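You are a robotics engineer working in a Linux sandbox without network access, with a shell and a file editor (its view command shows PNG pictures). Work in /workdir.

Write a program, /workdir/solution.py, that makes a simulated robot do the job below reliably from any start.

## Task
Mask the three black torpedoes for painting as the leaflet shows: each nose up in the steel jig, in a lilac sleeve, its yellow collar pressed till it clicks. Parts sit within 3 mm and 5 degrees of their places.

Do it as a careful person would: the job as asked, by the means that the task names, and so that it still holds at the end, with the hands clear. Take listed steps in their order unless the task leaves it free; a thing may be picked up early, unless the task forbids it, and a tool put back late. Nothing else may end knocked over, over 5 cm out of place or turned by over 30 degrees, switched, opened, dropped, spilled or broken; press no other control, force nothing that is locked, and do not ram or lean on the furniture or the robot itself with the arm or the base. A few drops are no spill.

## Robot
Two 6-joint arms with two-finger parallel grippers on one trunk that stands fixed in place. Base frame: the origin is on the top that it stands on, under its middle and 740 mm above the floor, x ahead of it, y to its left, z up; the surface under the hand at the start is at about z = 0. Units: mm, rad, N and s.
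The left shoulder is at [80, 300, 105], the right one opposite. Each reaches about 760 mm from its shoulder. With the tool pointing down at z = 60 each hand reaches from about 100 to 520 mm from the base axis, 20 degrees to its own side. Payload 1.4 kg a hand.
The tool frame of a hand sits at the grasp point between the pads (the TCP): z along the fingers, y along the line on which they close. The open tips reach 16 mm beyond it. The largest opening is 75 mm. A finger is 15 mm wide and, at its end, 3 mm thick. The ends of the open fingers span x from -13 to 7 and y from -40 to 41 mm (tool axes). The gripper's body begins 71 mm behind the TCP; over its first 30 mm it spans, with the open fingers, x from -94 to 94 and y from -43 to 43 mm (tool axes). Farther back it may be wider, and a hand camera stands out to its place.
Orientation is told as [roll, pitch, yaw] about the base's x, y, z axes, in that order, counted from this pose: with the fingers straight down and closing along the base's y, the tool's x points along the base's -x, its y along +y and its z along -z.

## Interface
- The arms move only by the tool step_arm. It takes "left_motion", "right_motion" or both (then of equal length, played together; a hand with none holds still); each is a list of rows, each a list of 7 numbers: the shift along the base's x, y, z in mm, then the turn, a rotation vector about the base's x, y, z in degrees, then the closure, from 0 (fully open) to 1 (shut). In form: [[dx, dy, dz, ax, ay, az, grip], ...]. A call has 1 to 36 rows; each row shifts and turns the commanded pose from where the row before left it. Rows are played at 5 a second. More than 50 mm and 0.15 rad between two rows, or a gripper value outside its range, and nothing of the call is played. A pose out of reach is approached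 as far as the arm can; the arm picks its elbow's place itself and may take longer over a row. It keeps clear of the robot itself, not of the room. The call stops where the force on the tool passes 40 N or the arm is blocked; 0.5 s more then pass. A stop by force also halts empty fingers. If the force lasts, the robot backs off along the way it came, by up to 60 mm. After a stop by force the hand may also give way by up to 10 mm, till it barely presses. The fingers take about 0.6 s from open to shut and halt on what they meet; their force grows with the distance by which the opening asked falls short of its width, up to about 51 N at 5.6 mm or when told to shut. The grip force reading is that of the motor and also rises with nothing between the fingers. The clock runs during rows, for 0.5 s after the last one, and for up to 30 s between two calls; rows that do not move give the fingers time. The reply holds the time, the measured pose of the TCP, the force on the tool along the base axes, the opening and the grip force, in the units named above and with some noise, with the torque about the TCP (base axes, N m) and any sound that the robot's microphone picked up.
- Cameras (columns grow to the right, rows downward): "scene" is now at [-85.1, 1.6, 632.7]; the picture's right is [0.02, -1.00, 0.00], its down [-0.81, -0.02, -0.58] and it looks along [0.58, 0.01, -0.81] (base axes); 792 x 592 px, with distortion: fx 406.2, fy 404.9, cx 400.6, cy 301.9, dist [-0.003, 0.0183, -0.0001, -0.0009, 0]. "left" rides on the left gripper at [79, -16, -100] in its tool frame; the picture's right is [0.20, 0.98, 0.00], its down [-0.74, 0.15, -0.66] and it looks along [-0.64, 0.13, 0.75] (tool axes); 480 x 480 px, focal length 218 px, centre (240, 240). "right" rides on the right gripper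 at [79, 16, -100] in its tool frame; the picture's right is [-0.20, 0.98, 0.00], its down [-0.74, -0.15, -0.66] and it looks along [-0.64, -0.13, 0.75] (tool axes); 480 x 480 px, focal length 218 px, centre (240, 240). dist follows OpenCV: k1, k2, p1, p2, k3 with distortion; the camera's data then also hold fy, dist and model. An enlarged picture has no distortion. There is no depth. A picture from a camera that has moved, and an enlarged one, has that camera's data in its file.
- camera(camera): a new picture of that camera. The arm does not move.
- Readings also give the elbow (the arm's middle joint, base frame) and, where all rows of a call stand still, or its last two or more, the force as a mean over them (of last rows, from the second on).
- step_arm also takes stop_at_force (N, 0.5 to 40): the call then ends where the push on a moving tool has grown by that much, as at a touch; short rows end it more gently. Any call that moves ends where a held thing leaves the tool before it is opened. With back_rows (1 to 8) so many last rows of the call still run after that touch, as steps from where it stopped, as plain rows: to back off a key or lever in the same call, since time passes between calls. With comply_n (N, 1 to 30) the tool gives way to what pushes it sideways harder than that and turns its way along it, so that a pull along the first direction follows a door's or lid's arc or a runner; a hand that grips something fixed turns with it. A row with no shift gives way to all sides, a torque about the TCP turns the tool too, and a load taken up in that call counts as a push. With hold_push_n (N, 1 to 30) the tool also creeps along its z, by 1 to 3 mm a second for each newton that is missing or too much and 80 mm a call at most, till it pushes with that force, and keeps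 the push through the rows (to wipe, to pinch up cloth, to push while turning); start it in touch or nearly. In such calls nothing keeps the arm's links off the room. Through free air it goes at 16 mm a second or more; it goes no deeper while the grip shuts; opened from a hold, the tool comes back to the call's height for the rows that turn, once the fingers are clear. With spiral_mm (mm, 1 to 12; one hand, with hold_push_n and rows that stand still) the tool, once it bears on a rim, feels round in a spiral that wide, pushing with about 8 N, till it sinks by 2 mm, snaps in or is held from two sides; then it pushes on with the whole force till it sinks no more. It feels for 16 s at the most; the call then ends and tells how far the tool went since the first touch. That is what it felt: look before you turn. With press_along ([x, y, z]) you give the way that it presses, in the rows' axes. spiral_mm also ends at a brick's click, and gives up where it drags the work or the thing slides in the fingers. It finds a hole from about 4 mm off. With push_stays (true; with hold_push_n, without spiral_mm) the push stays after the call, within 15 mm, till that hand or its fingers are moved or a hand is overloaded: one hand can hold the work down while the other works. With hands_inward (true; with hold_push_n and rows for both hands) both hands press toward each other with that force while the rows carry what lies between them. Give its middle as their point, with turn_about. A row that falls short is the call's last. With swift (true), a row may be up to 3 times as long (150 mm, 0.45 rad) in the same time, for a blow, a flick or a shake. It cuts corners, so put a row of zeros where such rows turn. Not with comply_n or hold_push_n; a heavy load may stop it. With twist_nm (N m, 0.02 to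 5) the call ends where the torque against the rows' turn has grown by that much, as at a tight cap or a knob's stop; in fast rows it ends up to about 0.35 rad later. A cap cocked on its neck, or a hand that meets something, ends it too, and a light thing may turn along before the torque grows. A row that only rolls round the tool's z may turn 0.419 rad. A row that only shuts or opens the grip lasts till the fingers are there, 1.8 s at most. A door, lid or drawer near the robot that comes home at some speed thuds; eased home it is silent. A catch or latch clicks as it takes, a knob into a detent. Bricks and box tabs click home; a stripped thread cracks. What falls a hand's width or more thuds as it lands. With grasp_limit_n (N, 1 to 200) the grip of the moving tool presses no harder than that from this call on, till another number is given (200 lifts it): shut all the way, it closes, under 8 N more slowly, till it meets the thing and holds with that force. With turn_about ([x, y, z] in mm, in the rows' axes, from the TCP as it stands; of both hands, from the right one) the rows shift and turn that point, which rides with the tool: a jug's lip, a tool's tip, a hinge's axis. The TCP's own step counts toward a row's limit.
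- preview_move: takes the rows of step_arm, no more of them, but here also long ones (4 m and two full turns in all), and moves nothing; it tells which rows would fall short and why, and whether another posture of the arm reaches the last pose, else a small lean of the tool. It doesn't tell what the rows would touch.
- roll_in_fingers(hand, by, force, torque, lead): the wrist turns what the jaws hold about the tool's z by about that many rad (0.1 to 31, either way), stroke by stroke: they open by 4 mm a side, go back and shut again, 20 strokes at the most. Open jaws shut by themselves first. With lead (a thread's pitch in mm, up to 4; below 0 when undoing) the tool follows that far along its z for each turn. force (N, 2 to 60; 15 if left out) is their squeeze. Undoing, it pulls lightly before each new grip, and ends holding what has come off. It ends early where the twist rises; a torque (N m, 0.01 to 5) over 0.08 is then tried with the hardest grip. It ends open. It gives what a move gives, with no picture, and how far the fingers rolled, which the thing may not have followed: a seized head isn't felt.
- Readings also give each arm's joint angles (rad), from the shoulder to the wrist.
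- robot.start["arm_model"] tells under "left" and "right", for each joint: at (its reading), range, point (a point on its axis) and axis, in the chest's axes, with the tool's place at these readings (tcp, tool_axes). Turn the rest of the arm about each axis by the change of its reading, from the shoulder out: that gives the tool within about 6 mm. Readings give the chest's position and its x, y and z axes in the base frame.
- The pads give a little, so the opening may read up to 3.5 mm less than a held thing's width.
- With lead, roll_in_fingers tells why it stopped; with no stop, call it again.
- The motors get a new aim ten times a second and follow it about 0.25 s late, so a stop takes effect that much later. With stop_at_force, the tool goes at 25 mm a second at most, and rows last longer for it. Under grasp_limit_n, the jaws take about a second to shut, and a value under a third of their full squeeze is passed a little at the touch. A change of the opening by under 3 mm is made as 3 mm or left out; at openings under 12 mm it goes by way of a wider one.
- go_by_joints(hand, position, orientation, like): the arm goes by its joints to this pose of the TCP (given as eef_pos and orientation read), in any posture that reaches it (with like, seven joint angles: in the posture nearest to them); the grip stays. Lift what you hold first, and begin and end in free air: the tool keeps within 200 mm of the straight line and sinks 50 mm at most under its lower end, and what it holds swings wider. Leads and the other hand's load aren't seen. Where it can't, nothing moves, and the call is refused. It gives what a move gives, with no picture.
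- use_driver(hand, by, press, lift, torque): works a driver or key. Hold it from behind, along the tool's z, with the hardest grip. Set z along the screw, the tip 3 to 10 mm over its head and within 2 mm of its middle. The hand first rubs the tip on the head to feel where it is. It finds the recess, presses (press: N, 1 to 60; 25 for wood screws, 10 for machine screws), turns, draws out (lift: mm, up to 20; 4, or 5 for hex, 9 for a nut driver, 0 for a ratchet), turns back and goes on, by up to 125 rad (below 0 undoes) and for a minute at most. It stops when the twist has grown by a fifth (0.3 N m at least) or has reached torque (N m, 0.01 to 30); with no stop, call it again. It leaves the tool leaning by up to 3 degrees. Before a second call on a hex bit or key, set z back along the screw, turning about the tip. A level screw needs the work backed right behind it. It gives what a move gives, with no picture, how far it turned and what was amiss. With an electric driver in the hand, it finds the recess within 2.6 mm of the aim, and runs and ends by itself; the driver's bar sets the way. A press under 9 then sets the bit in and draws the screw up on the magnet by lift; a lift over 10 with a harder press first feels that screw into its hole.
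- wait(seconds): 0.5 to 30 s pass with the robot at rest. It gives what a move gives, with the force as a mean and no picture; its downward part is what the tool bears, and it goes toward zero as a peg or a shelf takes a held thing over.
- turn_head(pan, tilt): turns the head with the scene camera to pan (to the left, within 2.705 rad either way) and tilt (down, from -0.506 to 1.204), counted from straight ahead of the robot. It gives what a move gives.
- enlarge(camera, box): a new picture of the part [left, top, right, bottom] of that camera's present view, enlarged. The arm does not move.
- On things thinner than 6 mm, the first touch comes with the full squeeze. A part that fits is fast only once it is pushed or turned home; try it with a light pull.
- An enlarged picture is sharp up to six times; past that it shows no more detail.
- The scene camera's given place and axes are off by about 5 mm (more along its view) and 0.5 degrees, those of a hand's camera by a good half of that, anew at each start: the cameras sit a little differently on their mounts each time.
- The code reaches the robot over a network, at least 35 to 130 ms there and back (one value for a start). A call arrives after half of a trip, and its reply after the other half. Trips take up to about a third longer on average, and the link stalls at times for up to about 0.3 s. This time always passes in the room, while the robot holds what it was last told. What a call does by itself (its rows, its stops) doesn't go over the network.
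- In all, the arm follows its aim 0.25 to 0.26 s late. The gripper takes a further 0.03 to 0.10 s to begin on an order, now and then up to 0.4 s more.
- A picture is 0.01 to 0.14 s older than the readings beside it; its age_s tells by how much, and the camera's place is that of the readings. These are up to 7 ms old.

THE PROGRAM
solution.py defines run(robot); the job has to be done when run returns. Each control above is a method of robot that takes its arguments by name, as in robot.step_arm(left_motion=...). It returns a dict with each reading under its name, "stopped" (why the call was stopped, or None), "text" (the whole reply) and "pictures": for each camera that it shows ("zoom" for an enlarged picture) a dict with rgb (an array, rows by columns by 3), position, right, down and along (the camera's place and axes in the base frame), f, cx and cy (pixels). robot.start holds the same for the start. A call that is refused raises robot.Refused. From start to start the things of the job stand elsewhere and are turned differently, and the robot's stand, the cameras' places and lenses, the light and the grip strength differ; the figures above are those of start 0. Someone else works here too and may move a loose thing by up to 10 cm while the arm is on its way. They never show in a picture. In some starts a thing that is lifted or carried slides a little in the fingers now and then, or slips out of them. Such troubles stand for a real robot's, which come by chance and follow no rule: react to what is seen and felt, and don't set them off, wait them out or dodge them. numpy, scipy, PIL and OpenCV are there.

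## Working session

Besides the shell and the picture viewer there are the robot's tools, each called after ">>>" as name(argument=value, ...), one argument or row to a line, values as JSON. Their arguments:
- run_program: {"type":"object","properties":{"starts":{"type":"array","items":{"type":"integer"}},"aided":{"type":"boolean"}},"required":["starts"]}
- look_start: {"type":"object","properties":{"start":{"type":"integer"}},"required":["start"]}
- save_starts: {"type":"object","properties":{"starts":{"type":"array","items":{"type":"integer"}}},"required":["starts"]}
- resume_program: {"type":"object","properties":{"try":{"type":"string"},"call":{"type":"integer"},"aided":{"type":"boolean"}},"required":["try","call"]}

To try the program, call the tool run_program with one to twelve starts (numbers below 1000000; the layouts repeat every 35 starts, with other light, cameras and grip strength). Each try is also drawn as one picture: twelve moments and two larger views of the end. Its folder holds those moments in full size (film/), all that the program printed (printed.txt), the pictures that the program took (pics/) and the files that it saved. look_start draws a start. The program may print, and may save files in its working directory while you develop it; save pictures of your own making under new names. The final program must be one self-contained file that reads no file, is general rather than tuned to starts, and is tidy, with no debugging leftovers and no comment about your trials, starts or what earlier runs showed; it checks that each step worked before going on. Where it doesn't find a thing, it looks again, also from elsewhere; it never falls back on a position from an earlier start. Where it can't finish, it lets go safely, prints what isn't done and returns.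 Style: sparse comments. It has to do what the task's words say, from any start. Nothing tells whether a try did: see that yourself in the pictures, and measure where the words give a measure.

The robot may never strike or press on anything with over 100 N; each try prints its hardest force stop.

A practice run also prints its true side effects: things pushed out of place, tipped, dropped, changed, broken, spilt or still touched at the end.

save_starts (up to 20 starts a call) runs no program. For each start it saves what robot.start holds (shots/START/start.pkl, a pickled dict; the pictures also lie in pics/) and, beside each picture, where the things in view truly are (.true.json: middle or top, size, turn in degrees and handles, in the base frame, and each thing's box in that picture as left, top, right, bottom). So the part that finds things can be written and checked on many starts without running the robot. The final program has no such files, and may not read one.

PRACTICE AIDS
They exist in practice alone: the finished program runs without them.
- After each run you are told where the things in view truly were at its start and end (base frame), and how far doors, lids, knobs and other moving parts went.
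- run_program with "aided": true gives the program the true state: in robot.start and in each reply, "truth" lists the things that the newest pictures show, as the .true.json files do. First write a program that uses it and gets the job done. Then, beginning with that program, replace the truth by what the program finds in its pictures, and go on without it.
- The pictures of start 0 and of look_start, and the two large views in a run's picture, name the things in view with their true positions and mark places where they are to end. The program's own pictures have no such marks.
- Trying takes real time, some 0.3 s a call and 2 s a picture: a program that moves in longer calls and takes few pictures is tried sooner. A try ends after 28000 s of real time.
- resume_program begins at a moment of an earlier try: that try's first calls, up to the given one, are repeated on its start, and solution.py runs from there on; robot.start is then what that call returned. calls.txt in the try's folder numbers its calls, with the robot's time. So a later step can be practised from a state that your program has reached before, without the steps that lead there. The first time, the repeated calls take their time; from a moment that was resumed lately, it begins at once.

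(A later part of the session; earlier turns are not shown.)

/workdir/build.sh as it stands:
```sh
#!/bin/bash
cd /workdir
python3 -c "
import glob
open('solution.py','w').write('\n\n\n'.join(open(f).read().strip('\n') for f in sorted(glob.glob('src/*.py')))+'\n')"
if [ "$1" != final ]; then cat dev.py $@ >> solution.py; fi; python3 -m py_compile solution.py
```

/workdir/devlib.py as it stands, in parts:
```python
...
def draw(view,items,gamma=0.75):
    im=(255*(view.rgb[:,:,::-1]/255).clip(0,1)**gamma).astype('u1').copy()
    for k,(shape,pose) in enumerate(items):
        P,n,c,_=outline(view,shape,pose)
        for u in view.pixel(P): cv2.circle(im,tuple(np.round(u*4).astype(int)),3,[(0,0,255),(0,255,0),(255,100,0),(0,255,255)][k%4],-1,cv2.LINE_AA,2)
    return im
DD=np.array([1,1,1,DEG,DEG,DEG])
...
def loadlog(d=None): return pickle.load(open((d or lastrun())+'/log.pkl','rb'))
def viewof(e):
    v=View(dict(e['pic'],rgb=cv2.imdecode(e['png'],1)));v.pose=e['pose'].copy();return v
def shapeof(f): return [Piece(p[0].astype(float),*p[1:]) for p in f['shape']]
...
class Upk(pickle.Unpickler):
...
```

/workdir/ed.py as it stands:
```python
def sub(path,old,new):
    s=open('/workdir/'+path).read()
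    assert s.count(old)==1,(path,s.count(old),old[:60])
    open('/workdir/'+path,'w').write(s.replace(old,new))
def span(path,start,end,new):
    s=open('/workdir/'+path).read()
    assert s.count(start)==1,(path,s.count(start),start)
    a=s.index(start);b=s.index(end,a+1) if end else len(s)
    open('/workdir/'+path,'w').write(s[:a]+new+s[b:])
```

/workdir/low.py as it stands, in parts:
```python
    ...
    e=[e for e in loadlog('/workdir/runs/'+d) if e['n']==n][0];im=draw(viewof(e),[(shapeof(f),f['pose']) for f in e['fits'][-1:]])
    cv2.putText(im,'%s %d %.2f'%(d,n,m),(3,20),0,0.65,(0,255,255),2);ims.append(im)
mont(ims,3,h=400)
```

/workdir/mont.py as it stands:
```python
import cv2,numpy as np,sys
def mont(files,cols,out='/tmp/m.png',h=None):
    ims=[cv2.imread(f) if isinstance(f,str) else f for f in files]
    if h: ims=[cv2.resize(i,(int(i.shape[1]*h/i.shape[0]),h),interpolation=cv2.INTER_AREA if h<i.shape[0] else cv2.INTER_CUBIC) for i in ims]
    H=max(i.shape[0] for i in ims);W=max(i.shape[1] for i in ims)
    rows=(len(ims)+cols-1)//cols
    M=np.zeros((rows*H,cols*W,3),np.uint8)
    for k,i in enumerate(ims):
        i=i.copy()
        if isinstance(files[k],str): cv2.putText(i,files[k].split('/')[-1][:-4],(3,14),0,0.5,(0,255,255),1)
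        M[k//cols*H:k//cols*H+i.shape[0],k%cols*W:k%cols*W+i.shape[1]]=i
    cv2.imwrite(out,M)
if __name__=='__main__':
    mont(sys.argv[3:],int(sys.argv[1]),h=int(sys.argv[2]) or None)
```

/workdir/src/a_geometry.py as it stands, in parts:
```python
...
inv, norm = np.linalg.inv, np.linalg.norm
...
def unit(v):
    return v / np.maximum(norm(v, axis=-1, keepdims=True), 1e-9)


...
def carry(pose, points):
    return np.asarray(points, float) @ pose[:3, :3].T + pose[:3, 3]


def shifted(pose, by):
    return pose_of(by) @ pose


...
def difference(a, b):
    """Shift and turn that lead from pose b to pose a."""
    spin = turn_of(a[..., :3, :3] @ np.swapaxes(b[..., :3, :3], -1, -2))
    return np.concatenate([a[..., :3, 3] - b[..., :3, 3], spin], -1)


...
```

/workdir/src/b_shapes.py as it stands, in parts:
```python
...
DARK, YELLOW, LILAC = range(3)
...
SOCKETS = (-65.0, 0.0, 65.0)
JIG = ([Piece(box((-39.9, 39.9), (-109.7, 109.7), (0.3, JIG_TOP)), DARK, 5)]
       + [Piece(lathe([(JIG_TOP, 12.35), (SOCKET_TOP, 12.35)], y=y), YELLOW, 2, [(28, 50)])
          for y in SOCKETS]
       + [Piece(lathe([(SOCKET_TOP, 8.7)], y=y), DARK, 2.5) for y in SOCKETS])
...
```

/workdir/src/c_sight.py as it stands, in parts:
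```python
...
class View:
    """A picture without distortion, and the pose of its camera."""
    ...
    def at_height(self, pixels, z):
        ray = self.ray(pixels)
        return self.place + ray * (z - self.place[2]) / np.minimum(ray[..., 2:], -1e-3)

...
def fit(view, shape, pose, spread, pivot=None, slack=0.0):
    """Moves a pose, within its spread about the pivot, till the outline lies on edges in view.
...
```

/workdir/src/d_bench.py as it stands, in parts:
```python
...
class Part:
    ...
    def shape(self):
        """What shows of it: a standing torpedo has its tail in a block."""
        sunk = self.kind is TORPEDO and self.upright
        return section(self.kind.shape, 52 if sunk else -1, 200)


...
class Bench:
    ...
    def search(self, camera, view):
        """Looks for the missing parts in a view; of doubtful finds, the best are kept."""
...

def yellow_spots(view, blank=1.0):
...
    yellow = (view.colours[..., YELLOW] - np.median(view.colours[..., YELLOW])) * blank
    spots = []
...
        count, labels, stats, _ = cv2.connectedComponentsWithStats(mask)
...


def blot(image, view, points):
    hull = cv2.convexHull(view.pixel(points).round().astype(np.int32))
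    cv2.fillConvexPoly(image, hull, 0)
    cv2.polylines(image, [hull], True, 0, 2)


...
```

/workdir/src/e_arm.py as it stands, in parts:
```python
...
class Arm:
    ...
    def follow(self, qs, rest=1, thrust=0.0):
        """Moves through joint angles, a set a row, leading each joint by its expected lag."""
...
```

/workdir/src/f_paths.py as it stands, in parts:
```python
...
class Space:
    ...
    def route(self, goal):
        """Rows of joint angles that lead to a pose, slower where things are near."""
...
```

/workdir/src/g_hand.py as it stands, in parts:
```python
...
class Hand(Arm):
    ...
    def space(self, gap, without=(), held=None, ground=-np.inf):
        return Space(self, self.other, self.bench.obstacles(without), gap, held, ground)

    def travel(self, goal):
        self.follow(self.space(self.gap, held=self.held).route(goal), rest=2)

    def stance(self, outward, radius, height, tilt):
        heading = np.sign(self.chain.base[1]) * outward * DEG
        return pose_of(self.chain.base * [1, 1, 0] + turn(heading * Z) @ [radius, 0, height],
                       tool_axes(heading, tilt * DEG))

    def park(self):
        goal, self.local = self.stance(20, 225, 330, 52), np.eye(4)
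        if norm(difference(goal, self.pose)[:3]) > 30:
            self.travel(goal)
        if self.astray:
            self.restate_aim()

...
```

```bash
cd /workdir && python3 - <<'E'
from ed import *
span('src/d_bench.py','def yellow_spots(','def blot(','''def yellow_spots(view, blank=1.0):
    """Middles of the yellow patches, the yellowest first; a lower level adds the pale ones."""
    yellow = (view.colours[..., YELLOW] - np.median(view.colours[..., YELLOW])) * blank
    spots = []
    for level in (1.4, 1.15):
        mask = cv2.morphologyEx((yellow > level).astype(np.uint8), cv2.MORPH_CLOSE, np.ones((3, 3)))
        count, labels, stats, _ = cv2.connectedComponentsWithStats(mask)
        for k in sorted((k for k in range(1, count) if 8 < stats[k, 4] < 900),
                        key=lambda k: -yellow[labels == k].mean()):
            spot = stats[k, :2] + (stats[k, 2:4] - 1) / 2
            if all(norm(spot - other) > 4 for other in spots):
                spots.append(spot)
    return np.reshape(spots[:30], (-1, 2))


''')
E
cat > /tmp/ys3.py <<'E'
import sys;sys.path.insert(0,'/workdir')
from devlib import *
D=pickle.load(open('/workdir/firsts.pkl','rb'))
for blur,sat in ((0,1),(0.8,1),(0,0.85),(0.8,0.85),(0,1.15)):
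  res=[]
  for name,e,e0,jig,P in D:
    im=cv2.imdecode(e['png'],1).astype('f4');g=im.mean(2,keepdims=True);im=(g+sat*(im-g)).clip(0,255)
    if blur: im=cv2.GaussianBlur(im,(0,0),blur)
    v=View(dict(e['pic'],rgb=im));v.pose=e['pose'];S=yellow_spots(v)
    ds=[norm(v.at_height(S,43.4)-carry(jig,[0,y,33.4]),axis=1).min() for y in SOCKETS]
    W=v.at_height(S,43.4)
    rows=sorted(((norm(a+c-2*b)+abs(norm(c-a)-130),norm(b-carry(jig,[0,0,33.4]))) for a,b,c in itertools.permutations(W[norm(W,axis=1)<750],3) if c[1]>a[1]))
    rank=[i for i,r in enumerate(rows) if r[1]<10][0]
    blank=np.ones(im.shape[:2],'f4')
    for piece in JIG[1:4]: blot(blank,v,carry(jig,piece.points))
    W=v.at_height(yellow_spots(v,blank),17);W=W[(W[:,0]>0)&(W[:,0]<jig[0,3]+160)&(abs(W[:,1])<750)]
    dc=[norm((W-p)[:,:2],axis=1) for k,p in P if k=='c']
    res.append((max(ds),rank,rows[rank][0],max(d.min() for d in dc),max(d.argmin() for d in dc),len(S),len(W)))
  print(blur,sat,'socket err, rank, misfit, collar err, rank, spots, in reach: median',np.median(res,0),'max',np.max(res,0))
E
python3 /tmp/ys3.py
```

```text
0 1 socket err, rank, misfit, collar err, rank, spots, in reach: median [ 1.15  0.    2.22  1.91  2.   10.    3.  ] max [ 5.84  0.   11.33  5.46  3.   16.    5.  ]
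0.8 1 socket err, rank, misfit, collar err, rank, spots, in reach: median [ 1.24  0.    2.49  2.07  2.   10.    3.  ] max [ 7.87  0.   15.95  6.99  4.   12.    5.  ]
0 0.85 socket err, rank, misfit, collar err, rank, spots, in reach: median [ 1.96  0.    3.13  5.03  2.   10.    4.  ] max [ 8.82  0.   18.4   6.99  6.   13.    7.  ]
0.8 0.85 socket err, rank, misfit, collar err, rank, spots, in reach: median [2.15 0.   3.35 5.96 2.   9.   5.  ] max [ 8.66  0.   18.22  7.09  6.   13.    7.  ]
0 1.15 socket err, rank, misfit, collar err, rank, spots, in reach: median [ 1.08  0.    2.18  1.78  2.   15.    7.  ] max [ 3.37  1.    6.36  3.26  2.   27.   12.  ]
```

```bash
cd /workdir && cat > /tmp/amb.py <<'E'
import sys;sys.path.insert(0,'/workdir')
from devlib import *
import os,collections
R=[];M=collections.defaultdict(list)
for d in sorted(glob.glob('/workdir/runs/0*')):
    if d.split('/')[-1][:3] not in('017','022','026','027') or not os.path.exists(d+'/log.pkl'): continue
    for e in loadlog(d):
        F=e['fits']
        if e['tag']=='check_guesses' and F[0]['match']>.6:
            kind=F[0]['shape'][0][1]
            R.append((round(F[0]['match']+.1-max(f['match']-.1*abs(f['pose'][2,2]) for f in F[1:]),2),kind,round(F[0]['match'],2),d.split('/')[-1],e['n']))
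        for i,f in enumerate(F):
            if f['who'] in('find_fingers','anchor','measure_held','check_jig','sight_jig') and f['seen']>.2: M[f['who'],e['cam']=='scene',f['shape'][0][1]].append(f['match'])
for k in range(3): print([tuple(map(str,r)) for r in sorted(R) if r[1]==k][:6],sum(r[1]==k for r in R))
for k,v in sorted(M.items()): print(k,len(v),np.sort(v)[:12],np.percentile(v,[5,50]))
E
python3 /tmp/amb.py; cat matchstat.py | head -30
```

```text
[('0.5', '0', '1.0', '027_start102', '19'), ('0.54', '0', '1.0', '022_start73', '19'), ('0.54', '0', '1.0', '027_start102', '20'), ('0.54', '0', '1.0', '027_start102', '21'), ('0.54', '0', '1.0', '027_start113', '19'), ('0.55', '0', '1.0', '027_start85', '19')] 108
[('0.08', '1', '0.97', '022_start81', '177'), ('0.09', '1', '0.98', '027_start88', '154'), ('0.09', '1', '0.99', '022_start81', '70'), ('0.09', '1', '0.99', '022_start81', '104'), ('0.09', '1', '0.99', '022_start81', '142'), ('0.09', '1', '0.99', '027_start88', '26')] 883
[('-0.13', '2', '0.65', '017_start69', '23'), ('-0.08', '2', '0.64', '017_start69', '102'), ('-0.03', '2', '0.64', '017_start69', '67'), ('0.16', '2', '0.69', '027_start103', '24'), ('0.24', '2', '0.88', '027_start102', '23'), ('0.26', '2', '0.85', '027_start89', '22')] 184
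('anchor', False, 0) 759 [0.55 0.57 0.6  0.62 0.62 0.63 0.63 0.64 0.64 0.64 0.64 0.65] [0.73 0.98]
('anchor', False, 1) 244 [0.   0.   0.   0.   0.   0.06 0.94 0.95 0.95 0.96 0.96 0.97] [0.98 1.  ]
('anchor', False, 2) 216 [0.88 0.88 0.9  0.91 0.91 0.91 0.91 0.91 0.91 0.92 0.92 0.92] [0.92 0.98]
('check_jig', True, 0) 1118 [0.31 0.71 0.71 0.71 0.71 0.72 0.72 0.72 0.72 0.72 0.72 0.72] [0.73 0.81]
('find_fingers', False, 0) 72 [0.86 0.87 0.87 0.87 0.87 0.88 0.88 0.88 0.88 0.88 0.88 0.88] [0.87 0.89]
('measure_held', False, 0) 324 [0.55 0.84 0.84 0.87 0.93 0.93 0.94 0.94 0.94 0.94 0.94 0.95] [0.95 1.  ]
('measure_held', False, 1) 324 [0.64 0.66 0.66 0.68 0.68 0.69 0.69 0.69 0.69 0.69 0.69 0.7 ] [0.71 0.79]
('measure_held', False, 2) 324 [0.64 0.7  0.7  0.72 0.74 0.75 0.75 0.75 0.75 0.77 0.77 0.77] [0.78 0.95]
('measure_held', True, 0) 216 [0.79 0.87 0.89 0.89 0.89 0.89 0.91 0.91 0.91 0.92 0.92 0.92] [0.92 1.  ]
('measure_held', True, 1) 216 [0.11 0.26 0.27 0.29 0.31 0.32 0.32 0.33 0.34 0.34 0.35 0.35] [0.35 0.5 ]
('measure_held', True, 2) 216 [0.02 0.02 0.02 0.04 0.45 0.45 0.46 0.55 0.6  0.61 0.62 0.69] [0.67 0.98]
('sight_jig', False, 0) 698 [0.55 0.55 0.57 0.58 0.64 0.65 0.65 0.65 0.65 0.65 0.66 0.66] [0.72 0.86]
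from devlib import *
import sys,collections
S=collections.defaultdict(list)
for d in sorted(sum([glob.glob('/workdir/runs/'+a+'*') for a in sys.argv[1:]],[])):
    if not glob.glob(d+'/log.pkl'): continue
    for e in loadlog(d):
        for i,f in enumerate(e['fits']):
            p=f['shape'][0];key=(f['who'],e['tag'],'scene' if e['cam']=='scene' else 'hand',p[1],int(p[0][:,2].max()),int(p[3][-1][0]) if np.isfinite(p[3][-1][0]) and f['who']!='measure_held' else 0)
            S[key].append((f['match'],d.split('/')[-1],e['n']))
for k,v in sorted(S.items()):
    m=np.array([x[0] for x in v]);print(k,len(m),np.histogram(m,np.arange(0,1.01,0.1)+[0,*[1e-9]*10])[0])
pickle.dump(dict(S),open('/tmp/ms.pkl','wb'))
```

```bash
cd /workdir && grep -E "SURVEY|guess|SEEK|PLAN" runs/017_start69/dev.txt | head -30 | cut -c1-230; python3 - <<'E'
from devlib import *
ims=[]
for run,ns in (('017_start69',(18,23,67)),('027_start103',(18,24)),('027_start102',(23,))):
    L=loadlog('runs/'+run)
    for n in ns:
        e=min(L,key=lambda e:abs(e['n']-n));F=e['fits'];F=[F[0],max(F[1:],key=lambda f:f['match'])] if F else []
        im=draw(viewof(e),[(shapeof(f),f['pose']) for f in F]);cv2.putText(im,'%s %d '%(run,e['n'])+' '.join('%.2f'%f['match'] for f in F),(3,25),0,0.9,(0,255,255),2);ims.append(im)
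mont(ims,3,h=420)
E
```

```text
[27 17s] SURVEY 3.3s [341.0 -61.6] t[360 128  94] t[325 183  94] t[289 238  94] s[ 322 -362   59] s[ 357 -307   59] s[ 390 -251   59] c[ 210 -301   16] c[ 164 -179   16] c[163 -12  16]
[33 33s] PLAN 4.7s cost 0.1 right torpedo [360.0 128.4  94.0] tilt 45 head 70
[69 75s] SURVEY 0.8s [341.0 -61.6] t[325 183  94] t[289 238  94] s[ 322 -362   59] s[ 390 -251   59] c[163 -12  16] s[ 356 -306   59] c[ 210 -301   16] c[ 164 -179   16]
[69 75s] PLAN 1.0s cost 0.1 right torpedo [324.5 183.1  94.1] tilt 45 head 61
[103 122s] SURVEY 0.6s [341.0 -61.6] t[289 238  94] s[ 390 -251   59] c[163 -12  16] s[ 356 -306   59] c[ 164 -179   16] s[ 322 -362   59] c[ 210 -301   16]
[103 122s] PLAN 0.5s cost 0.6 right torpedo [288.6 238.5  94.0] tilt 50 head 67
[141 175s] SURVEY 0.6s [341.0 -61.6] s[ 390 -251   59] c[163 -12  16] s[ 356 -306   59] c[ 164 -179   16] s[ 322 -362   59] c[ 210 -301   16]
[141 175s] PLAN 1.6s cost 6.7 right sleeve [ 322.3 -361.7   58.8] tilt 52 head 17
[177 232s] SURVEY 0.5s [341.0 -61.6] s[ 390 -251   59] c[163 -12  16] s[ 356 -306   59] c[ 164 -179   16] c[ 210 -301   16]
[177 232s] PLAN 1.0s cost 3.7 right sleeve [ 355.5 -305.5   59.0] tilt 45 head 14
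[212 283s] SURVEY 0.6s [341.0 -61.6] s[ 390 -251   59] c[163 -12  16] c[ 210 -301   16] c[ 164 -179   16]
[212 283s] PLAN 0.4s cost 0.0 right sleeve [ 390.3 -250.7   59.0] tilt 45 head 8
[246 330s] SURVEY 0.7s [341.0 -61.6] c[163 -12  16] c[ 210 -301   16] c[ 164 -179   16]
[246 330s] PLAN 2.4s cost 0.7 right collar [162.5 -12.3  15.9] tilt 30 head 70
[283 382s] SURVEY 0.7s [341.0 -61.6] c[ 210 -301   16] c[ 164 -179   16]
[312 423s] SURVEY 0.7s [341.0 -61.6] c[ 210 -301   16] c[ 164 -179   16]
[312 423s] PLAN 1.5s cost 0.8 right collar [ 164.3 -178.9   15.9] tilt 24 head 4
[345 468s] SURVEY 0.5s [341.0 -61.6] c[ 210 -301   16]
[365 496s] SURVEY 0.5s [341.0 -61.6] c[ 210 -301   16]
[365 496s] PLAN 0.6s cost 2.2 right collar [ 209.9 -300.8   15.9] tilt 24 head 90
[399 542s] SURVEY 0.3s [341.0 -61.6] 
[420 570s] SURVEY 0.3s [341.0 -61.6] 
```

View /tmp/m.png

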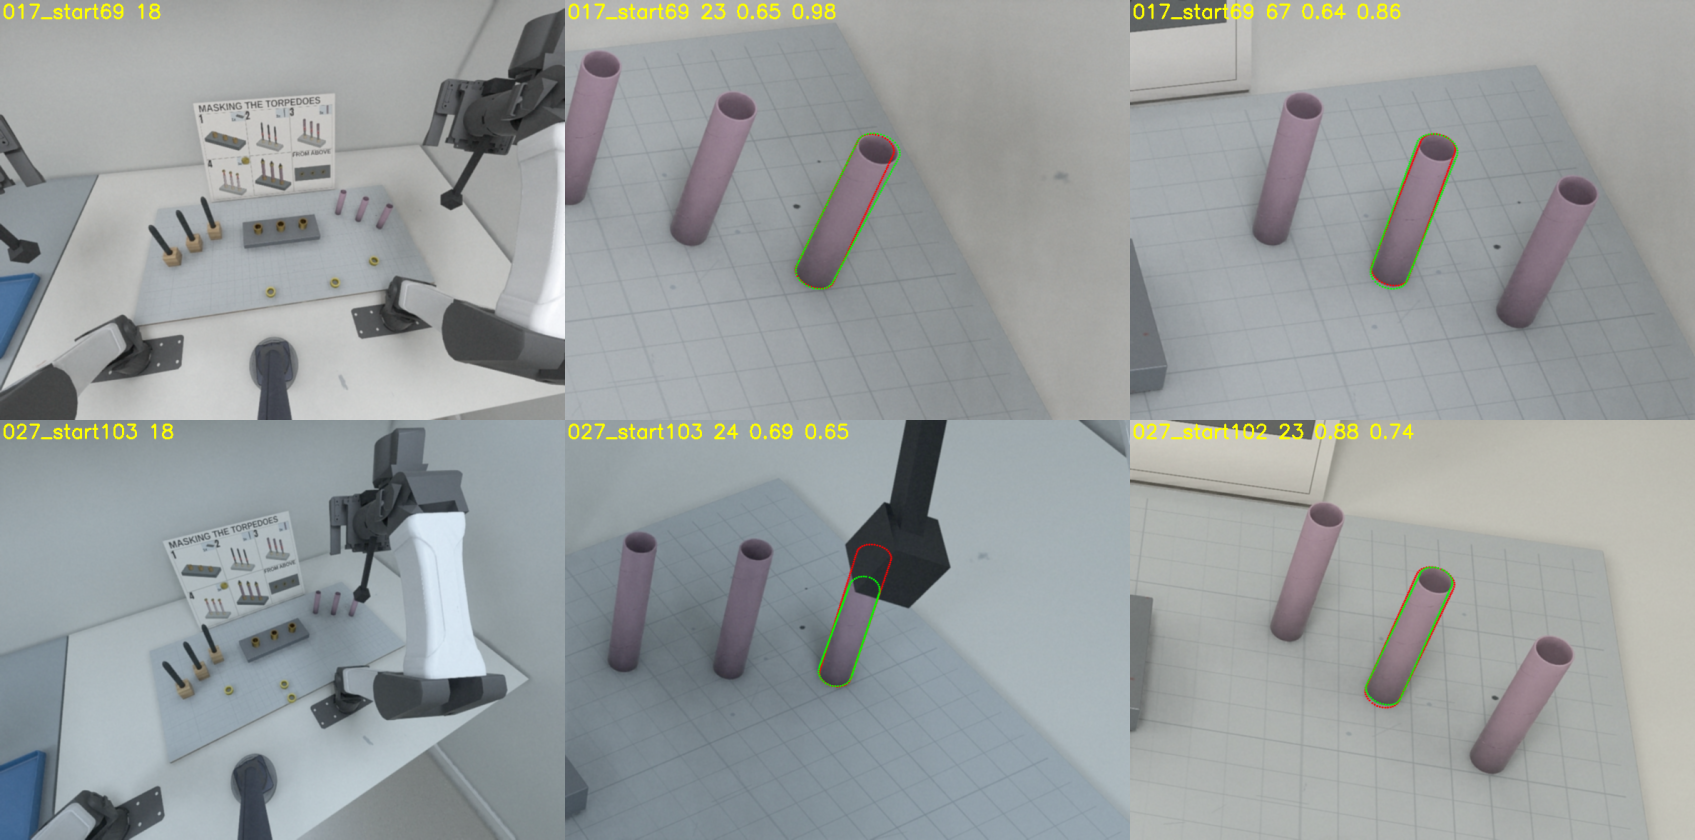

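```bash
cd /workdir; python3 matchstat.py 022 026 027 | cut -c1-170; python3 - <<'E'
import glob,re,collections,numpy as np
S=collections.defaultdict(list)
for f in sorted(glob.glob('/workdir/runs/0*/dev.txt')):
    if f.split('/')[-2][:3] not in('017','022','026','027'): continue
    ctx='start';cnt=collections.Counter()
    for l in open(f):
        m=re.search(r'(PLAN) .*(torpedo|sleeve|collar)|(FIT) (\w+)|(PRESS)',l)
        if m: ctx=' '.join(g for g in m.groups() if g);cnt.clear()
        m=re.search(r'\[(\d+) .*fit (sight_jig|anchor) ([\d.]+) ([\d.]+)',l)
        if m and float(m[4])>.2: cnt[m[2]]+=1;S[ctx,m[2],cnt[m[2]]].append((float(m[3]),f.split('/')[-2],m[1]))
for k,v in sorted(S.items()): v.sort();print(k,len(v),[x[0] for x in v[:5]],v[len(v)//2][0],v[0][1:])
E
```

```text
('anchor', 'anchor', 'hand', 0, 167, 52) 150 [  0   0   0   0   0   0   0   0   1 149]
('anchor', 'anchor', 'hand', 0, 167, 110) 150 [  0   0   0   0   0   1   3   2  27 117]
('anchor', 'anchor', 'hand', 0, 167, 140) 150 [ 0  0  0  0  0  2 13 26 17 92]
('anchor', 'anchor', 'hand', 0, 167, 153) 75 [ 0  0  0  0  0  0  0  0  1 74]
('anchor', 'anchor', 'hand', 1, 12, -1) 168 [  3   0   0   0   0   0   0   0   0 165]
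('anchor', 'anchor', 'hand', 2, 98, -1) 150 [  0   0   0   0   0   0   0   0   3 147]
('check_jig', 'check_jig', 'scene', 0, 21, 0) 770 [  0   0   0   1   0   0   0 207 330 232]
('find_fingers', 'find_fingers', 'hand', 0, 14, -13) 50 [ 0  0  0  0  0  0  0  0 47  3]
('inspect', 'inspect', 'scene', 0, 167, 50) 1005 [150 431 181  18   0   0   0   0   0 225]
('inspect', 'inspect', 'scene', 0, 167, 155) 1005 [ 22  59  59  10   0   0   0   1   5 849]
('inspect', 'inspect', 'scene', 1, 12, 0) 630 [317   0   0   0   0   0   0   0 313   0]
('inspect', 'inspect', 'scene', 2, 98, 0) 630 [  0   0   0   0   0   0   0  69 483  78]
('measure_held', 'measure_held', 'hand', 0, 167, 0) 225 [  0   0   0   0   0   0   0   0   3 222]
('measure_held', 'measure_held', 'hand', 1, 12, 0) 225 [  0   0   0   0   0   0   7 124  89   5]
('measure_held', 'measure_held', 'hand', 2, 98, 0) 225 [  0   0   0   0   0   0   1  15  54 155]
('measure_held', 'measure_held', 'scene', 0, 167, 0) 150 [  0   0   0   0   0   0   0   1   2 147]
('measure_held', 'measure_held', 'scene', 1, 12, 0) 150 [ 0  0  3 15 58 70  4  0  0  0]
('measure_held', 'measure_held', 'scene', 2, 98, 0) 150 [  4   0   0   0   0   0   4  13  19 110]
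('settled_fit', 'check_guesses', 'hand', 1, 12, -1) 60 [ 0  0 23 16  3  4  5  3  0  6]
('settled_fit', 'check_guesses', 'scene', 0, 167, 42) 750 [  0   1  41 270 249 186   3   0   0   0]
('settled_fit', 'check_guesses', 'scene', 0, 167, 52) 75 [ 0  0  0  0  0  0  0  0  0 75]
('settled_fit', 'check_guesses', 'scene', 1, 12, -1) 5930 [   0   38  975 1787 1461  519  146  120  104  780]
('settled_fit', 'check_guesses', 'scene', 2, 98, -1) 732 [  0   0   0   0 158 340 109   4 107  14]
('settled_fit', 'survey', 'scene', 0, 167, 52) 75 [ 0  0  0  0  0  0  0  0  0 75]
('settled_fit', 'survey', 'scene', 1, 12, -1) 614 [  3   0   0   0   0   0  52 126 335  98]
('settled_fit', 'survey', 'scene', 2, 98, -1) 300 [  0   0   0   0   0   0   3   0   0 297]
('sight_jig', 'sight_jig', 'hand', 0, 21, 0) 480 [  0   0   0   0   0   2  11  79 224 164]
('FIT collar', 'anchor', 1) 108 [0.93, 0.93, 0.93, 0.93, 0.93] 0.98 ('017_start27', '421')
('FIT collar', 'anchor', 2) 108 [0.57, 0.6, 0.62, 0.63, 0.64] 0.8 ('027_start113', '321')
('FIT collar', 'sight_jig', 1) 2 [0.65, 0.67] 0.67 ('017_start69', '285')
('FIT collar', 'sight_jig', 2) 2 [0.65, 0.67] 0.67 ('017_start69', '285')
('FIT collar', 'sight_jig', 3) 2 [0.67, 0.73] 0.73 ('017_start69', '287')
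('FIT collar', 'sight_jig', 4) 2 [0.68, 0.73] 0.73 ('017_start69', '287')
('FIT collar', 'sight_jig', 5) 2 [0.69, 0.72] 0.72 ('017_start69', '289')
('FIT collar', 'sight_jig', 6) 2 [0.7, 0.73] 0.73 ('017_start69', '289')
('FIT sleeve', 'anchor', 1) 108 [0.55, 0.62, 0.73, 0.95, 0.96] 1.0 ('027_start87', '158')
('FIT sleeve', 'anchor', 2) 108 [0.63, 0.68, 0.74, 0.78, 0.79] 0.91 ('026_start83', '161')
('FIT torpedo', 'sight_jig', 1) 108 [0.76, 0.76, 0.78, 0.78, 0.79] 0.87 ('017_start27', '119')
('FIT torpedo', 'sight_jig', 2) 108 [0.74, 0.76, 0.78, 0.78, 0.79] 0.87 ('017_start27', '119')
('FIT torpedo', 'sight_jig', 3) 106 [0.69, 0.71, 0.71, 0.71, 0.71] 0.83 ('027_start115', '120')
('FIT torpedo', 'sight_jig', 4) 106 [0.7, 0.71, 0.71, 0.71, 0.72] 0.83 ('027_start115', '120')
('FIT torpedo', 'sight_jig', 5) 5 [0.75, 0.75, 0.77, 0.78, 0.96] 0.77 ('022_start73', '146')
('FIT torpedo', 'sight_jig', 6) 5 [0.73, 0.75, 0.78, 0.79, 0.96] 0.78 ('022_start73', '146')
('FIT torpedo', 'sight_jig', 7) 5 [0.83, 0.83, 0.84, 0.84, 0.84] 0.84 ('022_start70', '146')
('FIT torpedo', 'sight_jig', 8) 5 [0.83, 0.83, 0.84, 0.84, 0.84] 0.84 ('017_start55', '74')
('FIT torpedo', 'sight_jig', 9) 5 [0.65, 0.68, 0.7, 0.73, 0.89] 0.7 ('022_start73', '150')
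('FIT torpedo', 'sight_jig', 10) 5 [0.64, 0.67, 0.7, 0.72, 0.89] 0.7 ('022_start73', '150')
('PLAN collar', 'anchor', 1) 124 [0.0, 0.0, 0.0, 0.06, 0.94] 1.0 ('017_start24', '254')
('PLAN collar', 'anchor', 2) 120 [0.0, 0.0, 0.95, 0.95, 0.98] 1.0 ('017_start27', '397')
('PLAN sleeve', 'anchor', 1) 108 [0.94, 0.96, 0.96, 0.96, 0.96] 0.99 ('026_start82', '202')
('PLAN sleeve', 'anchor', 2) 108 [0.88, 0.88, 0.9, 0.91, 0.91] 0.95 ('022_start70', '222')
('PLAN torpedo', 'anchor', 1) 108 [0.96, 0.97, 0.97, 0.98, 0.98] 0.99 ('022_start73', '72')
('PLAN torpedo', 'anchor', 2) 108 [0.9, 0.91, 0.92, 0.93, 0.93] 0.99 ('022_start70', '76')
('PRESS', 'anchor', 1) 111 [0.88, 0.89, 0.89, 0.92, 0.93] 0.96 ('017_start55', '291')
('PRESS', 'sight_jig', 1) 2 [0.65, 0.67] 0.67 ('017_start45', '369')
('PRESS', 'sight_jig', 2) 2 [0.65, 0.67] 0.67 ('017_start45', '369')
('PRESS', 'sight_jig', 3) 2 [0.66, 0.68] 0.68 ('022_start80', '358')
('PRESS', 'sight_jig', 4) 2 [0.66, 0.69] 0.69 ('022_start80', '358')
('PRESS', 'sight_jig', 5) 2 [0.55, 0.57] 0.57 ('017_start45', '373')
('PRESS', 'sight_jig', 6) 2 [0.55, 0.58] 0.58 ('017_start45', '373')
('start', 'sight_jig', 1) 36 [0.9, 0.91, 0.92, 0.92, 0.93] 0.97 ('017_start55', '29')
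('start', 'sight_jig', 2) 36 [0.9, 0.91, 0.92, 0.93, 0.93] 0.96 ('017_start55', '29')
('start', 'sight_jig', 3) 36 [0.93, 0.94, 0.95, 0.95, 0.95] 0.97 ('026_start82', '31')
('start', 'sight_jig', 4) 36 [0.94, 0.94, 0.95, 0.95, 0.95] 0.97 ('026_start82', '31')
('start', 'sight_jig', 5) 36 [0.84, 0.84, 0.85, 0.85, 0.85] 0.88 ('022_start73', '33')
('start', 'sight_jig', 6) 36 [0.84, 0.84, 0.85, 0.86, 0.86] 0.88 ('022_start73', '33')
```

```bash
cd /workdir && python3 - <<'E'
from devlib import *
S=pickle.load(open('/tmp/ms.pkl','rb'));ims=[]
v=sorted(S[('anchor','anchor','hand',0,167,110)])[:5]+sorted(S[('anchor','anchor','hand',0,167,140)])[:3]
for m,run,n in v:
    e=[e for e in loadlog('runs/'+run) if e['n']==n][0];f=e['fits'][0]
    im=draw(viewof(e),[(shapeof(f),f['pose'])],0.6);cv2.putText(im,'%s %d %.2f'%(run,n,m),(3,25),0,0.8,(0,255,255),2);ims.append(im);print(run,n,difference(f['pose'],f['pose0'])/DD)
mont(ims,4,h=400)
E
```

```text
027_start87 158 [ 4.24  0.79  3.64  0.3  -0.07 -0.  ]
026_start83 157 [ 5.57  3.63  7.21  0.25 -0.08  0.01]
026_start83 161 [-1.06  1.76  2.74  0.46  0.15  0.  ]
027_start87 162 [-1.46  1.72  0.01  0.52  0.08 -0.  ]
022_start81 160 [-0.53  0.35  2.63  0.14  0.04 -0.  ]
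027_start113 321 [0.11 2.14 0.65 0.05 0.01 0.  ]
027_start101 383 [ 0.35  1.05  0.79  0.04 -0.    0.  ]
022_start72 267 [ 0.18  0.45  0.85 -0.03 -0.03  0.  ]
```

View /tmp/m.png

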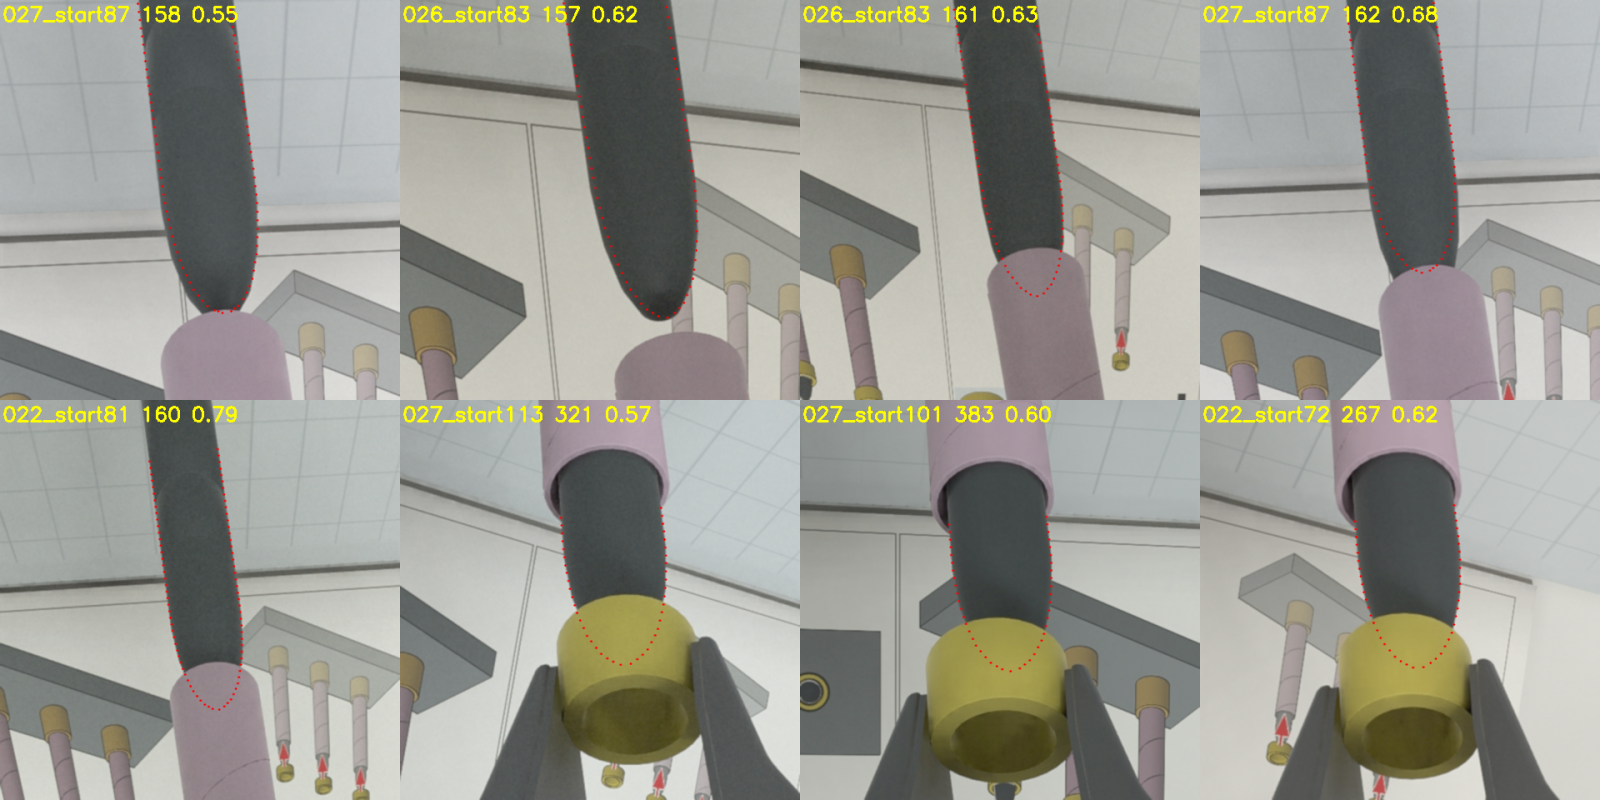

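```bash
cd /workdir && cat > /tmp/an.py <<'E'
import os;os.environ['OMP_NUM_THREADS']='1';os.environ['OPENBLAS_NUM_THREADS']='1'
import sys;sys.path.insert(0,'/workdir')
from devlib import *
from multiprocessing import Pool
def one(d):
    R=[];last=None
    for e in loadlog(d):
        if e['tag']!='anchor': continue
        f=e['fits'][0];v=viewof(e);sh=shapeof(f);key=(sh[0].colour,sh[0].spans[-1][0]);second=last is not None and last[0]==key and e['n']-last[1]<6;last=(key,e['n'])
        if f['match']<.2: continue
        mid=carry(f['pose0'],(max(key[1],0)+sh[0].points[:,2].max())/2*Z);ray=unit(mid-v.place)
        F=[fit(v,sh,shifted(f['pose0'],k*ray),f['spread'],*f['a']) for k in (0,-6,6)]
        b=max(range(3),key=lambda i:F[i].match-(0.04 if i else 0))
        g=fit(v,sh,F[b].pose,f['spread'],*f['a'])
        mv=lambda P,Q:carry(P@inv(Q),mid)-mid
        R.append((key,second,d.split('/')[-1],e['n'],F[0].match,F[b].match,g.match,b,mv(F[0].pose,f['pose0']),mv(F[b].pose,F[0].pose),mv(g.pose,F[b].pose)))
    return R
with Pool(2) as P: R=sum(P.map(one,[d for d in sorted(glob.glob('/workdir/runs/02[267]*')) if os.path.exists(d+'/log.pkl')]),[])
pickle.dump(R,open('/tmp/an.pkl','wb'))
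for k in sorted({r[:2] for r in R}):
    Q=[r for r in R if r[:2]==k]
    print(k,len(Q),'min match',np.min([r[4:7] for r in Q],0),'switched',sum(r[7]>0 for r in Q),'| first move',np.percentile([norm(r[8]) for r in Q],[50,90,100]),'refit move',np.percentile([norm(r[10]) for r in Q],[50,90,100]))
for r in R:
    if r[7] and norm(r[9])>1: print(r[0],r[1],r[2],r[3],np.array(r[4:7]),r[8].round(1),r[9].round(1),r[10].round(1))
E
python3 /tmp/an.py | cut -c1-190
```

```text
((0, 52), False) 75 min match [0.96 0.96 0.96] switched 0 | first move [3.45 5.95 7.35] refit move [0.46 0.92 1.21]
((0, 52), True) 75 min match [0.91 0.91 0.9 ] switched 0 | first move [0.9  1.8  2.56] refit move [0.13 0.33 0.5 ]
((0, 110), False) 75 min match [0.57 0.69 0.91] switched 2 | first move [3.   5.15 9.54] refit move [1.05 1.93 2.53]
((0, 110), True) 75 min match [0.59 0.73 0.75] switched 2 | first move [1.6  2.7  3.65] refit move [0.58 1.09 1.62]
((0, 140), False) 75 min match [0.93 0.93 0.93] switched 7 | first move [2.58 4.97 6.49] refit move [0.25 0.82 2.19]
((0, 140), True) 75 min match [0.57 0.57 0.57] switched 8 | first move [0.98 1.84 2.82] refit move [0.18 0.97 1.8 ]
((0, 153), False) 75 min match [0.92 0.93 0.89] switched 2 | first move [1.62 2.27 3.54] refit move [0.71 1.06 2.4 ]
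((1, -1), False) 83 min match [0.95 0.95 0.96] switched 1 | first move [2.52 4.54 7.21] refit move [0.17 0.47 1.5 ]
((1, -1), True) 82 min match [0.94 0.94 0.91] switched 0 | first move [0.85 1.69 2.65] refit move [0.06 0.13 0.28]
((2, -1), False) 75 min match [0.94 0.94 0.94] switched 0 | first move [3.43 4.67 7.19] refit move [0.06 0.11 0.18]
((2, -1), True) 75 min match [0.86 0.86 0.86] switched 0 | first move [1.   2.17 2.85] refit move [0.06 0.12 0.17]
(0, 153) False 022_start70 363 [0.92 1.   1.  ] [-0.1 -1.3  0.5] [-3.1 -1.9  2.1] [ 0.4  0.2 -0.3]
(0, 140) True 022_start70 398 [0.82 0.89 0.89] [ 1.1 -0.5  0.4] [-2.2 -1.1  1.4] [ 1.3  0.6 -0.8]
(0, 140) True 022_start72 380 [0.64 0.69 0.67] [-0.3  1.6  0.6] [-2.3 -0.5  1.8] [ 1.   0.2 -0.7]
(0, 140) False 022_start74 262 [0.93 1.   0.98] [-0.2 -1.3  0.3] [ 2.2  1.5 -2.3] [-1.2 -0.8  1.3]
(0, 140) False 022_start75 317 [0.96 1.   1.  ] [-1.1  0.1 -0. ] [ 2.4  0.9 -2.4] [-1.1 -0.4  1.1]
(0, 140) False 022_start76 263 [0.93 0.98 0.96] [-1.5  2.1  1.1] [ 2.3  1.3 -2.3] [-1.4 -0.8  1.4]
(0, 140) False 022_start76 393 [0.93 1.   0.98] [-0.4 -1.1 -0.4] [ 2.5  0.5 -2.3] [-1.1 -0.2  1. ]
(0, 140) True 022_start77 381 [0.71 0.76 0.71] [0.6 1.5 0.6] [-2.9 -0.6  1.9] [ 1.5  0.3 -0.9]
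(0, 140) False 022_start80 257 [0.96 1.   0.96] [-0.2 -1.4  0. ] [ 1.9  1.6 -1.9] [-1.1 -0.9  1.1]
(0, 140) False 026_start82 298 [0.96 1.   1.  ] [ 0.  -2.1 -0.9] [ 2.2  0.9 -2.2] [-0.9 -0.3  0.8]
(0, 110) False 026_start83 157 [0.63 0.69 0.97] [5.4 3.  7.3] [-4.5 -1.1  3.4] [-1.4 -0.2  1.3]
(0, 110) True 026_start83 161 [0.59 0.73 0.75] [-0.8  0.6  2.5] [-2.3 -0.7  3.2] [-0.1 -0.   1. ]
(0, 153) False 027_start100 428 [0.93 1.   0.96] [-1.3  0.2  0.7] [ 3.5 -1.  -2. ] [-2.   0.6  1.2]
(0, 140) True 027_start101 383 [0.58 0.62 0.6 ] [0.3 0.9 0.8] [-2.4 -0.5  1.8] [ 1.   0.2 -0.7]
(0, 140) True 027_start103 381 [0.93 1.   0.96] [-0.  -0.6  0.2] [ 2.5 -0.1 -2.1] [-1.3  0.1  1.1]
(0, 140) True 027_start115 261 [0.93 0.98 0.91] [-0.9  0.7  0.2] [-1.6 -2.2  1.6] [ 0.8  1.1 -0.8]
(0, 140) True 027_start85 267 [0.96 1.   0.98] [-1.  -1.4  0.5] [-2.   1.8  1.8] [ 0.9 -0.8 -0.8]
(0, 110) False 027_start87 158 [0.57 0.82 0.91] [4.2 0.  4.1] [-3.6 -0.4  3.6] [-0.4  0.   1. ]
(0, 110) True 027_start87 162 [0.69 0.81 0.81] [0.2 0.6 2.3] [-1.4 -0.2  4.3] [-0.3 -0.   0.4]
(0, 140) True 027_start88 314 [0.93 0.98 0.93] [-0.1 -0.5  0.3] [ 1.3  2.2 -1.3] [-0.8 -1.4  0.8]
(0, 140) False 027_start88 373 [0.93 0.98 0.96] [2.7 0.6 1.7] [ 2.   1.6 -2. ] [-1.1 -0.8  1.1]
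(1, -1) False 027_start89 384 [0.95 0.99 0.98] [ 0.7 -7.1 -1.3] [-1.2 -0.2  1.2] [ 1.1  0.1 -1.1]
```

```bash
cd /workdir && python3 - <<'E'
from devlib import *
import os
R=pickle.load(open('/tmp/an.pkl','rb'))
for key in ((0,110),(0,140)):
    A=[]
    for r in R:
        if r[0]!=key or r[1]: continue
        ns=[int(f[:-4]) for f in os.listdir('runs/%s/state'%r[2])];n=max(k for k in ns if k<r[3])
        tag,job,f=Upk(open('runs/%s/state/%d.pkl'%(r[2],n),'rb')).load();p=carry(f.seat,f.mouth*Z)
        err=r[8]+((r[9]+r[10]) if key[1]==110 else 0);loc=carry(f.hand.local,p)-p
        A.append((err,err-loc,r[2],r[3],len(f.hand.sightings)))
    for k in (0,1): E=np.array([a[k] for a in A]);print(key,['carried','identity'][k],'mean',E.mean(0),'sd',E.std(0),'norm',np.percentile(norm(E,axis=1),[50,90,100]))
    for a in sorted(A,key=lambda a:-norm(a[0]))[:5]: print('   ',*a)
E
sed -n '/^\[13[0-9] /,/^\[166 /p' runs/026_start83/dev.txt | cut -c1-150 | grep -v stacks | tail -42
```

```text
(0, 110) carried mean [-0.25  0.5   3.24] sd [1.33 1.47 2.01] norm [ 3.69  5.82 12.13]
(0, 110) identity mean [ 1.16 -0.03 -1.12] sd [0.7  1.07 0.66] norm [1.99 2.86 3.23]
    [-0.51  1.68 12.01] [ 1.54  0.61 -0.07] 026_start83 157 9
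    [ 0.26 -0.38  8.76] [ 1.59 -0.34 -0.45] 027_start87 158 9
    [0.73 1.16 7.06] [ 2.46  0.11 -1.11] 022_start81 156 9
    [0.75 1.74 6.61] [ 0.6   0.18 -1.54] 022_start70 160 3
    [2.36 0.37 6.43] [ 1.13 -0.62 -1.13] 022_start73 163 3
(0, 140) carried mean [ 0.66 -0.16  0.08] sd [1.44 2.52 0.98] norm [2.58 4.97 6.49]
(0, 140) identity mean [ 0.3  -0.31 -0.35] sd [0.68 1.08 0.62] norm [1.46 2.05 2.85]
    [ 3.9  -4.94 -1.57] [-0.64 -1.42  0.6 ] 026_start83 259 9
    [2.78 3.56 4.24] [ 1.06  2.26 -1.37] 022_start73 333 3
    [ 4.17 -4.1  -1.07] [ 0.47 -1.65  0.04] 027_start89 255 9
    [-0.4   4.98  2.92] [ 0.45  1.93 -0.97] 022_start81 265 9
    [ 2.89 -4.72 -1.35] [-0.71 -1.92  0.4 ] 027_start87 321 9
[130 165s]    lower 12 [-1.0  0.3  8.5] mouth -30.9 lean [0.3 0.1] F [0.1 0.5 2.6] gap 13.5 
[131 166s]    lower 3 [-0.9  0.5  0.5] mouth -38.9 lean [0.1 0.0] F [0.9 2.0 2.1] gap 13.5 
[133 169s]    grip (36.5,) gap 36.7 N 0.1
[134 171s] CHECKPOINT step
[142 177s] SURVEY 0.6s [341.9 -58.3] s[ 322 -357   59] s[ 357 -302   59] s[ 392 -247   59] c[186 146  16] c[227   0  16] c[ 214 -186   16]
[142 177s] PLAN 1.3s cost 7.0 right sleeve [ 322.2 -357.2   59.0] tilt 52 head 18
[143 181s]    grip (41.0,) gap 40.6 N 0.0
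[145 186s]        fit anchor 0.98 1.00 [ 0.3 -6.8 -4.5 -1.4 -0.1 -0.1]
[148 189s]        fit anchor 0.96 1.00 [ 1.5  1.5  0.9  0.1  0.1 -0.0]
[153 196s]    grip (0, 6) gap 17.7 N 6.8
[154 199s] CHECKPOINT fit
[154 199s] FIT sleeve [341.4   6.3  55.4] head 23
[157 211s]        fit anchor 0.62 0.80 [ 5.6  3.6  7.2  0.3 -0.1  0.0]
[158 211s]        fit measure_held 0.98 1.00 [-3.6 -1.3 -0.6 -0.5  0.9  0.0]
[158 211s]        fit measure_held 0.98 1.00 [-4.2 -1.4 -0.2 -0.4  0.4  0.1]
[159 211s]        fit measure_held 0.04 1.00 [ 0.6  0.1 -0.3  0.0 -0.2  0.0]
[159 211s]        held: tcp in part [ 0.8 -0.3 74.5] tilt 52.9
[159 211s]    locate [ -8.7  -1.7 143.2] mouth 14.6 lean [1.1 0.4] F [-2.5 -2.8 -2.9] gap 17.7 
[160 212s]    lower 136 [ -1.9   0.0 128.8] mouth 0.2 lean [0.7 0.7] F [1.2 3.8 3.5] gap 17.7 
[161 212s]        fit anchor 0.63 0.92 [-1.1  1.8  2.7  0.5  0.2  0.0]
[162 212s]        fit measure_held 0.96 1.00 [-0.1 -0.0 -0.0 -0.0 -0.0  0.0]
[163 212s]        fit measure_held 0.02 1.00 [ 0.0 -0.0  0.0 -0.0 -0.0  0.0]
[163 212s]        held: tcp in part [ 0.9 -0.3 74.5] tilt 52.9
[163 212s]    locate [ -1.4  -0.3 126.8] mouth -1.8 lean [0.5 1.1] F [1.2 3.8 3.5] gap 17.7 
[166 216s]    centre 133 [ -0.3  -0.0 132.6] mouth 4.0 lean [-0.4  0.1] F [2.5 3.9 3.2] gap 17.7 
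```

```bash
cd /workdir && python3 - <<'E'
from ed import *
G='src/g_hand.py'
sub(G,'''        self.follow(self.space(self.gap, held=self.held).route(goal), rest=2)
''','''        """Goes round what is in the way; the local correction does not hold at the far end."""
        self.follow(self.space(self.gap, held=self.held).route(self.local @ goal), rest=2)
        self.local = np.eye(4)
''')
sub(G,'goal, self.local = self.stance(20, 225, 330, 52), np.eye(4)','goal = self.stance(20, 225, 330, 52)')
E
./build.sh
```

```text
(no output)
```

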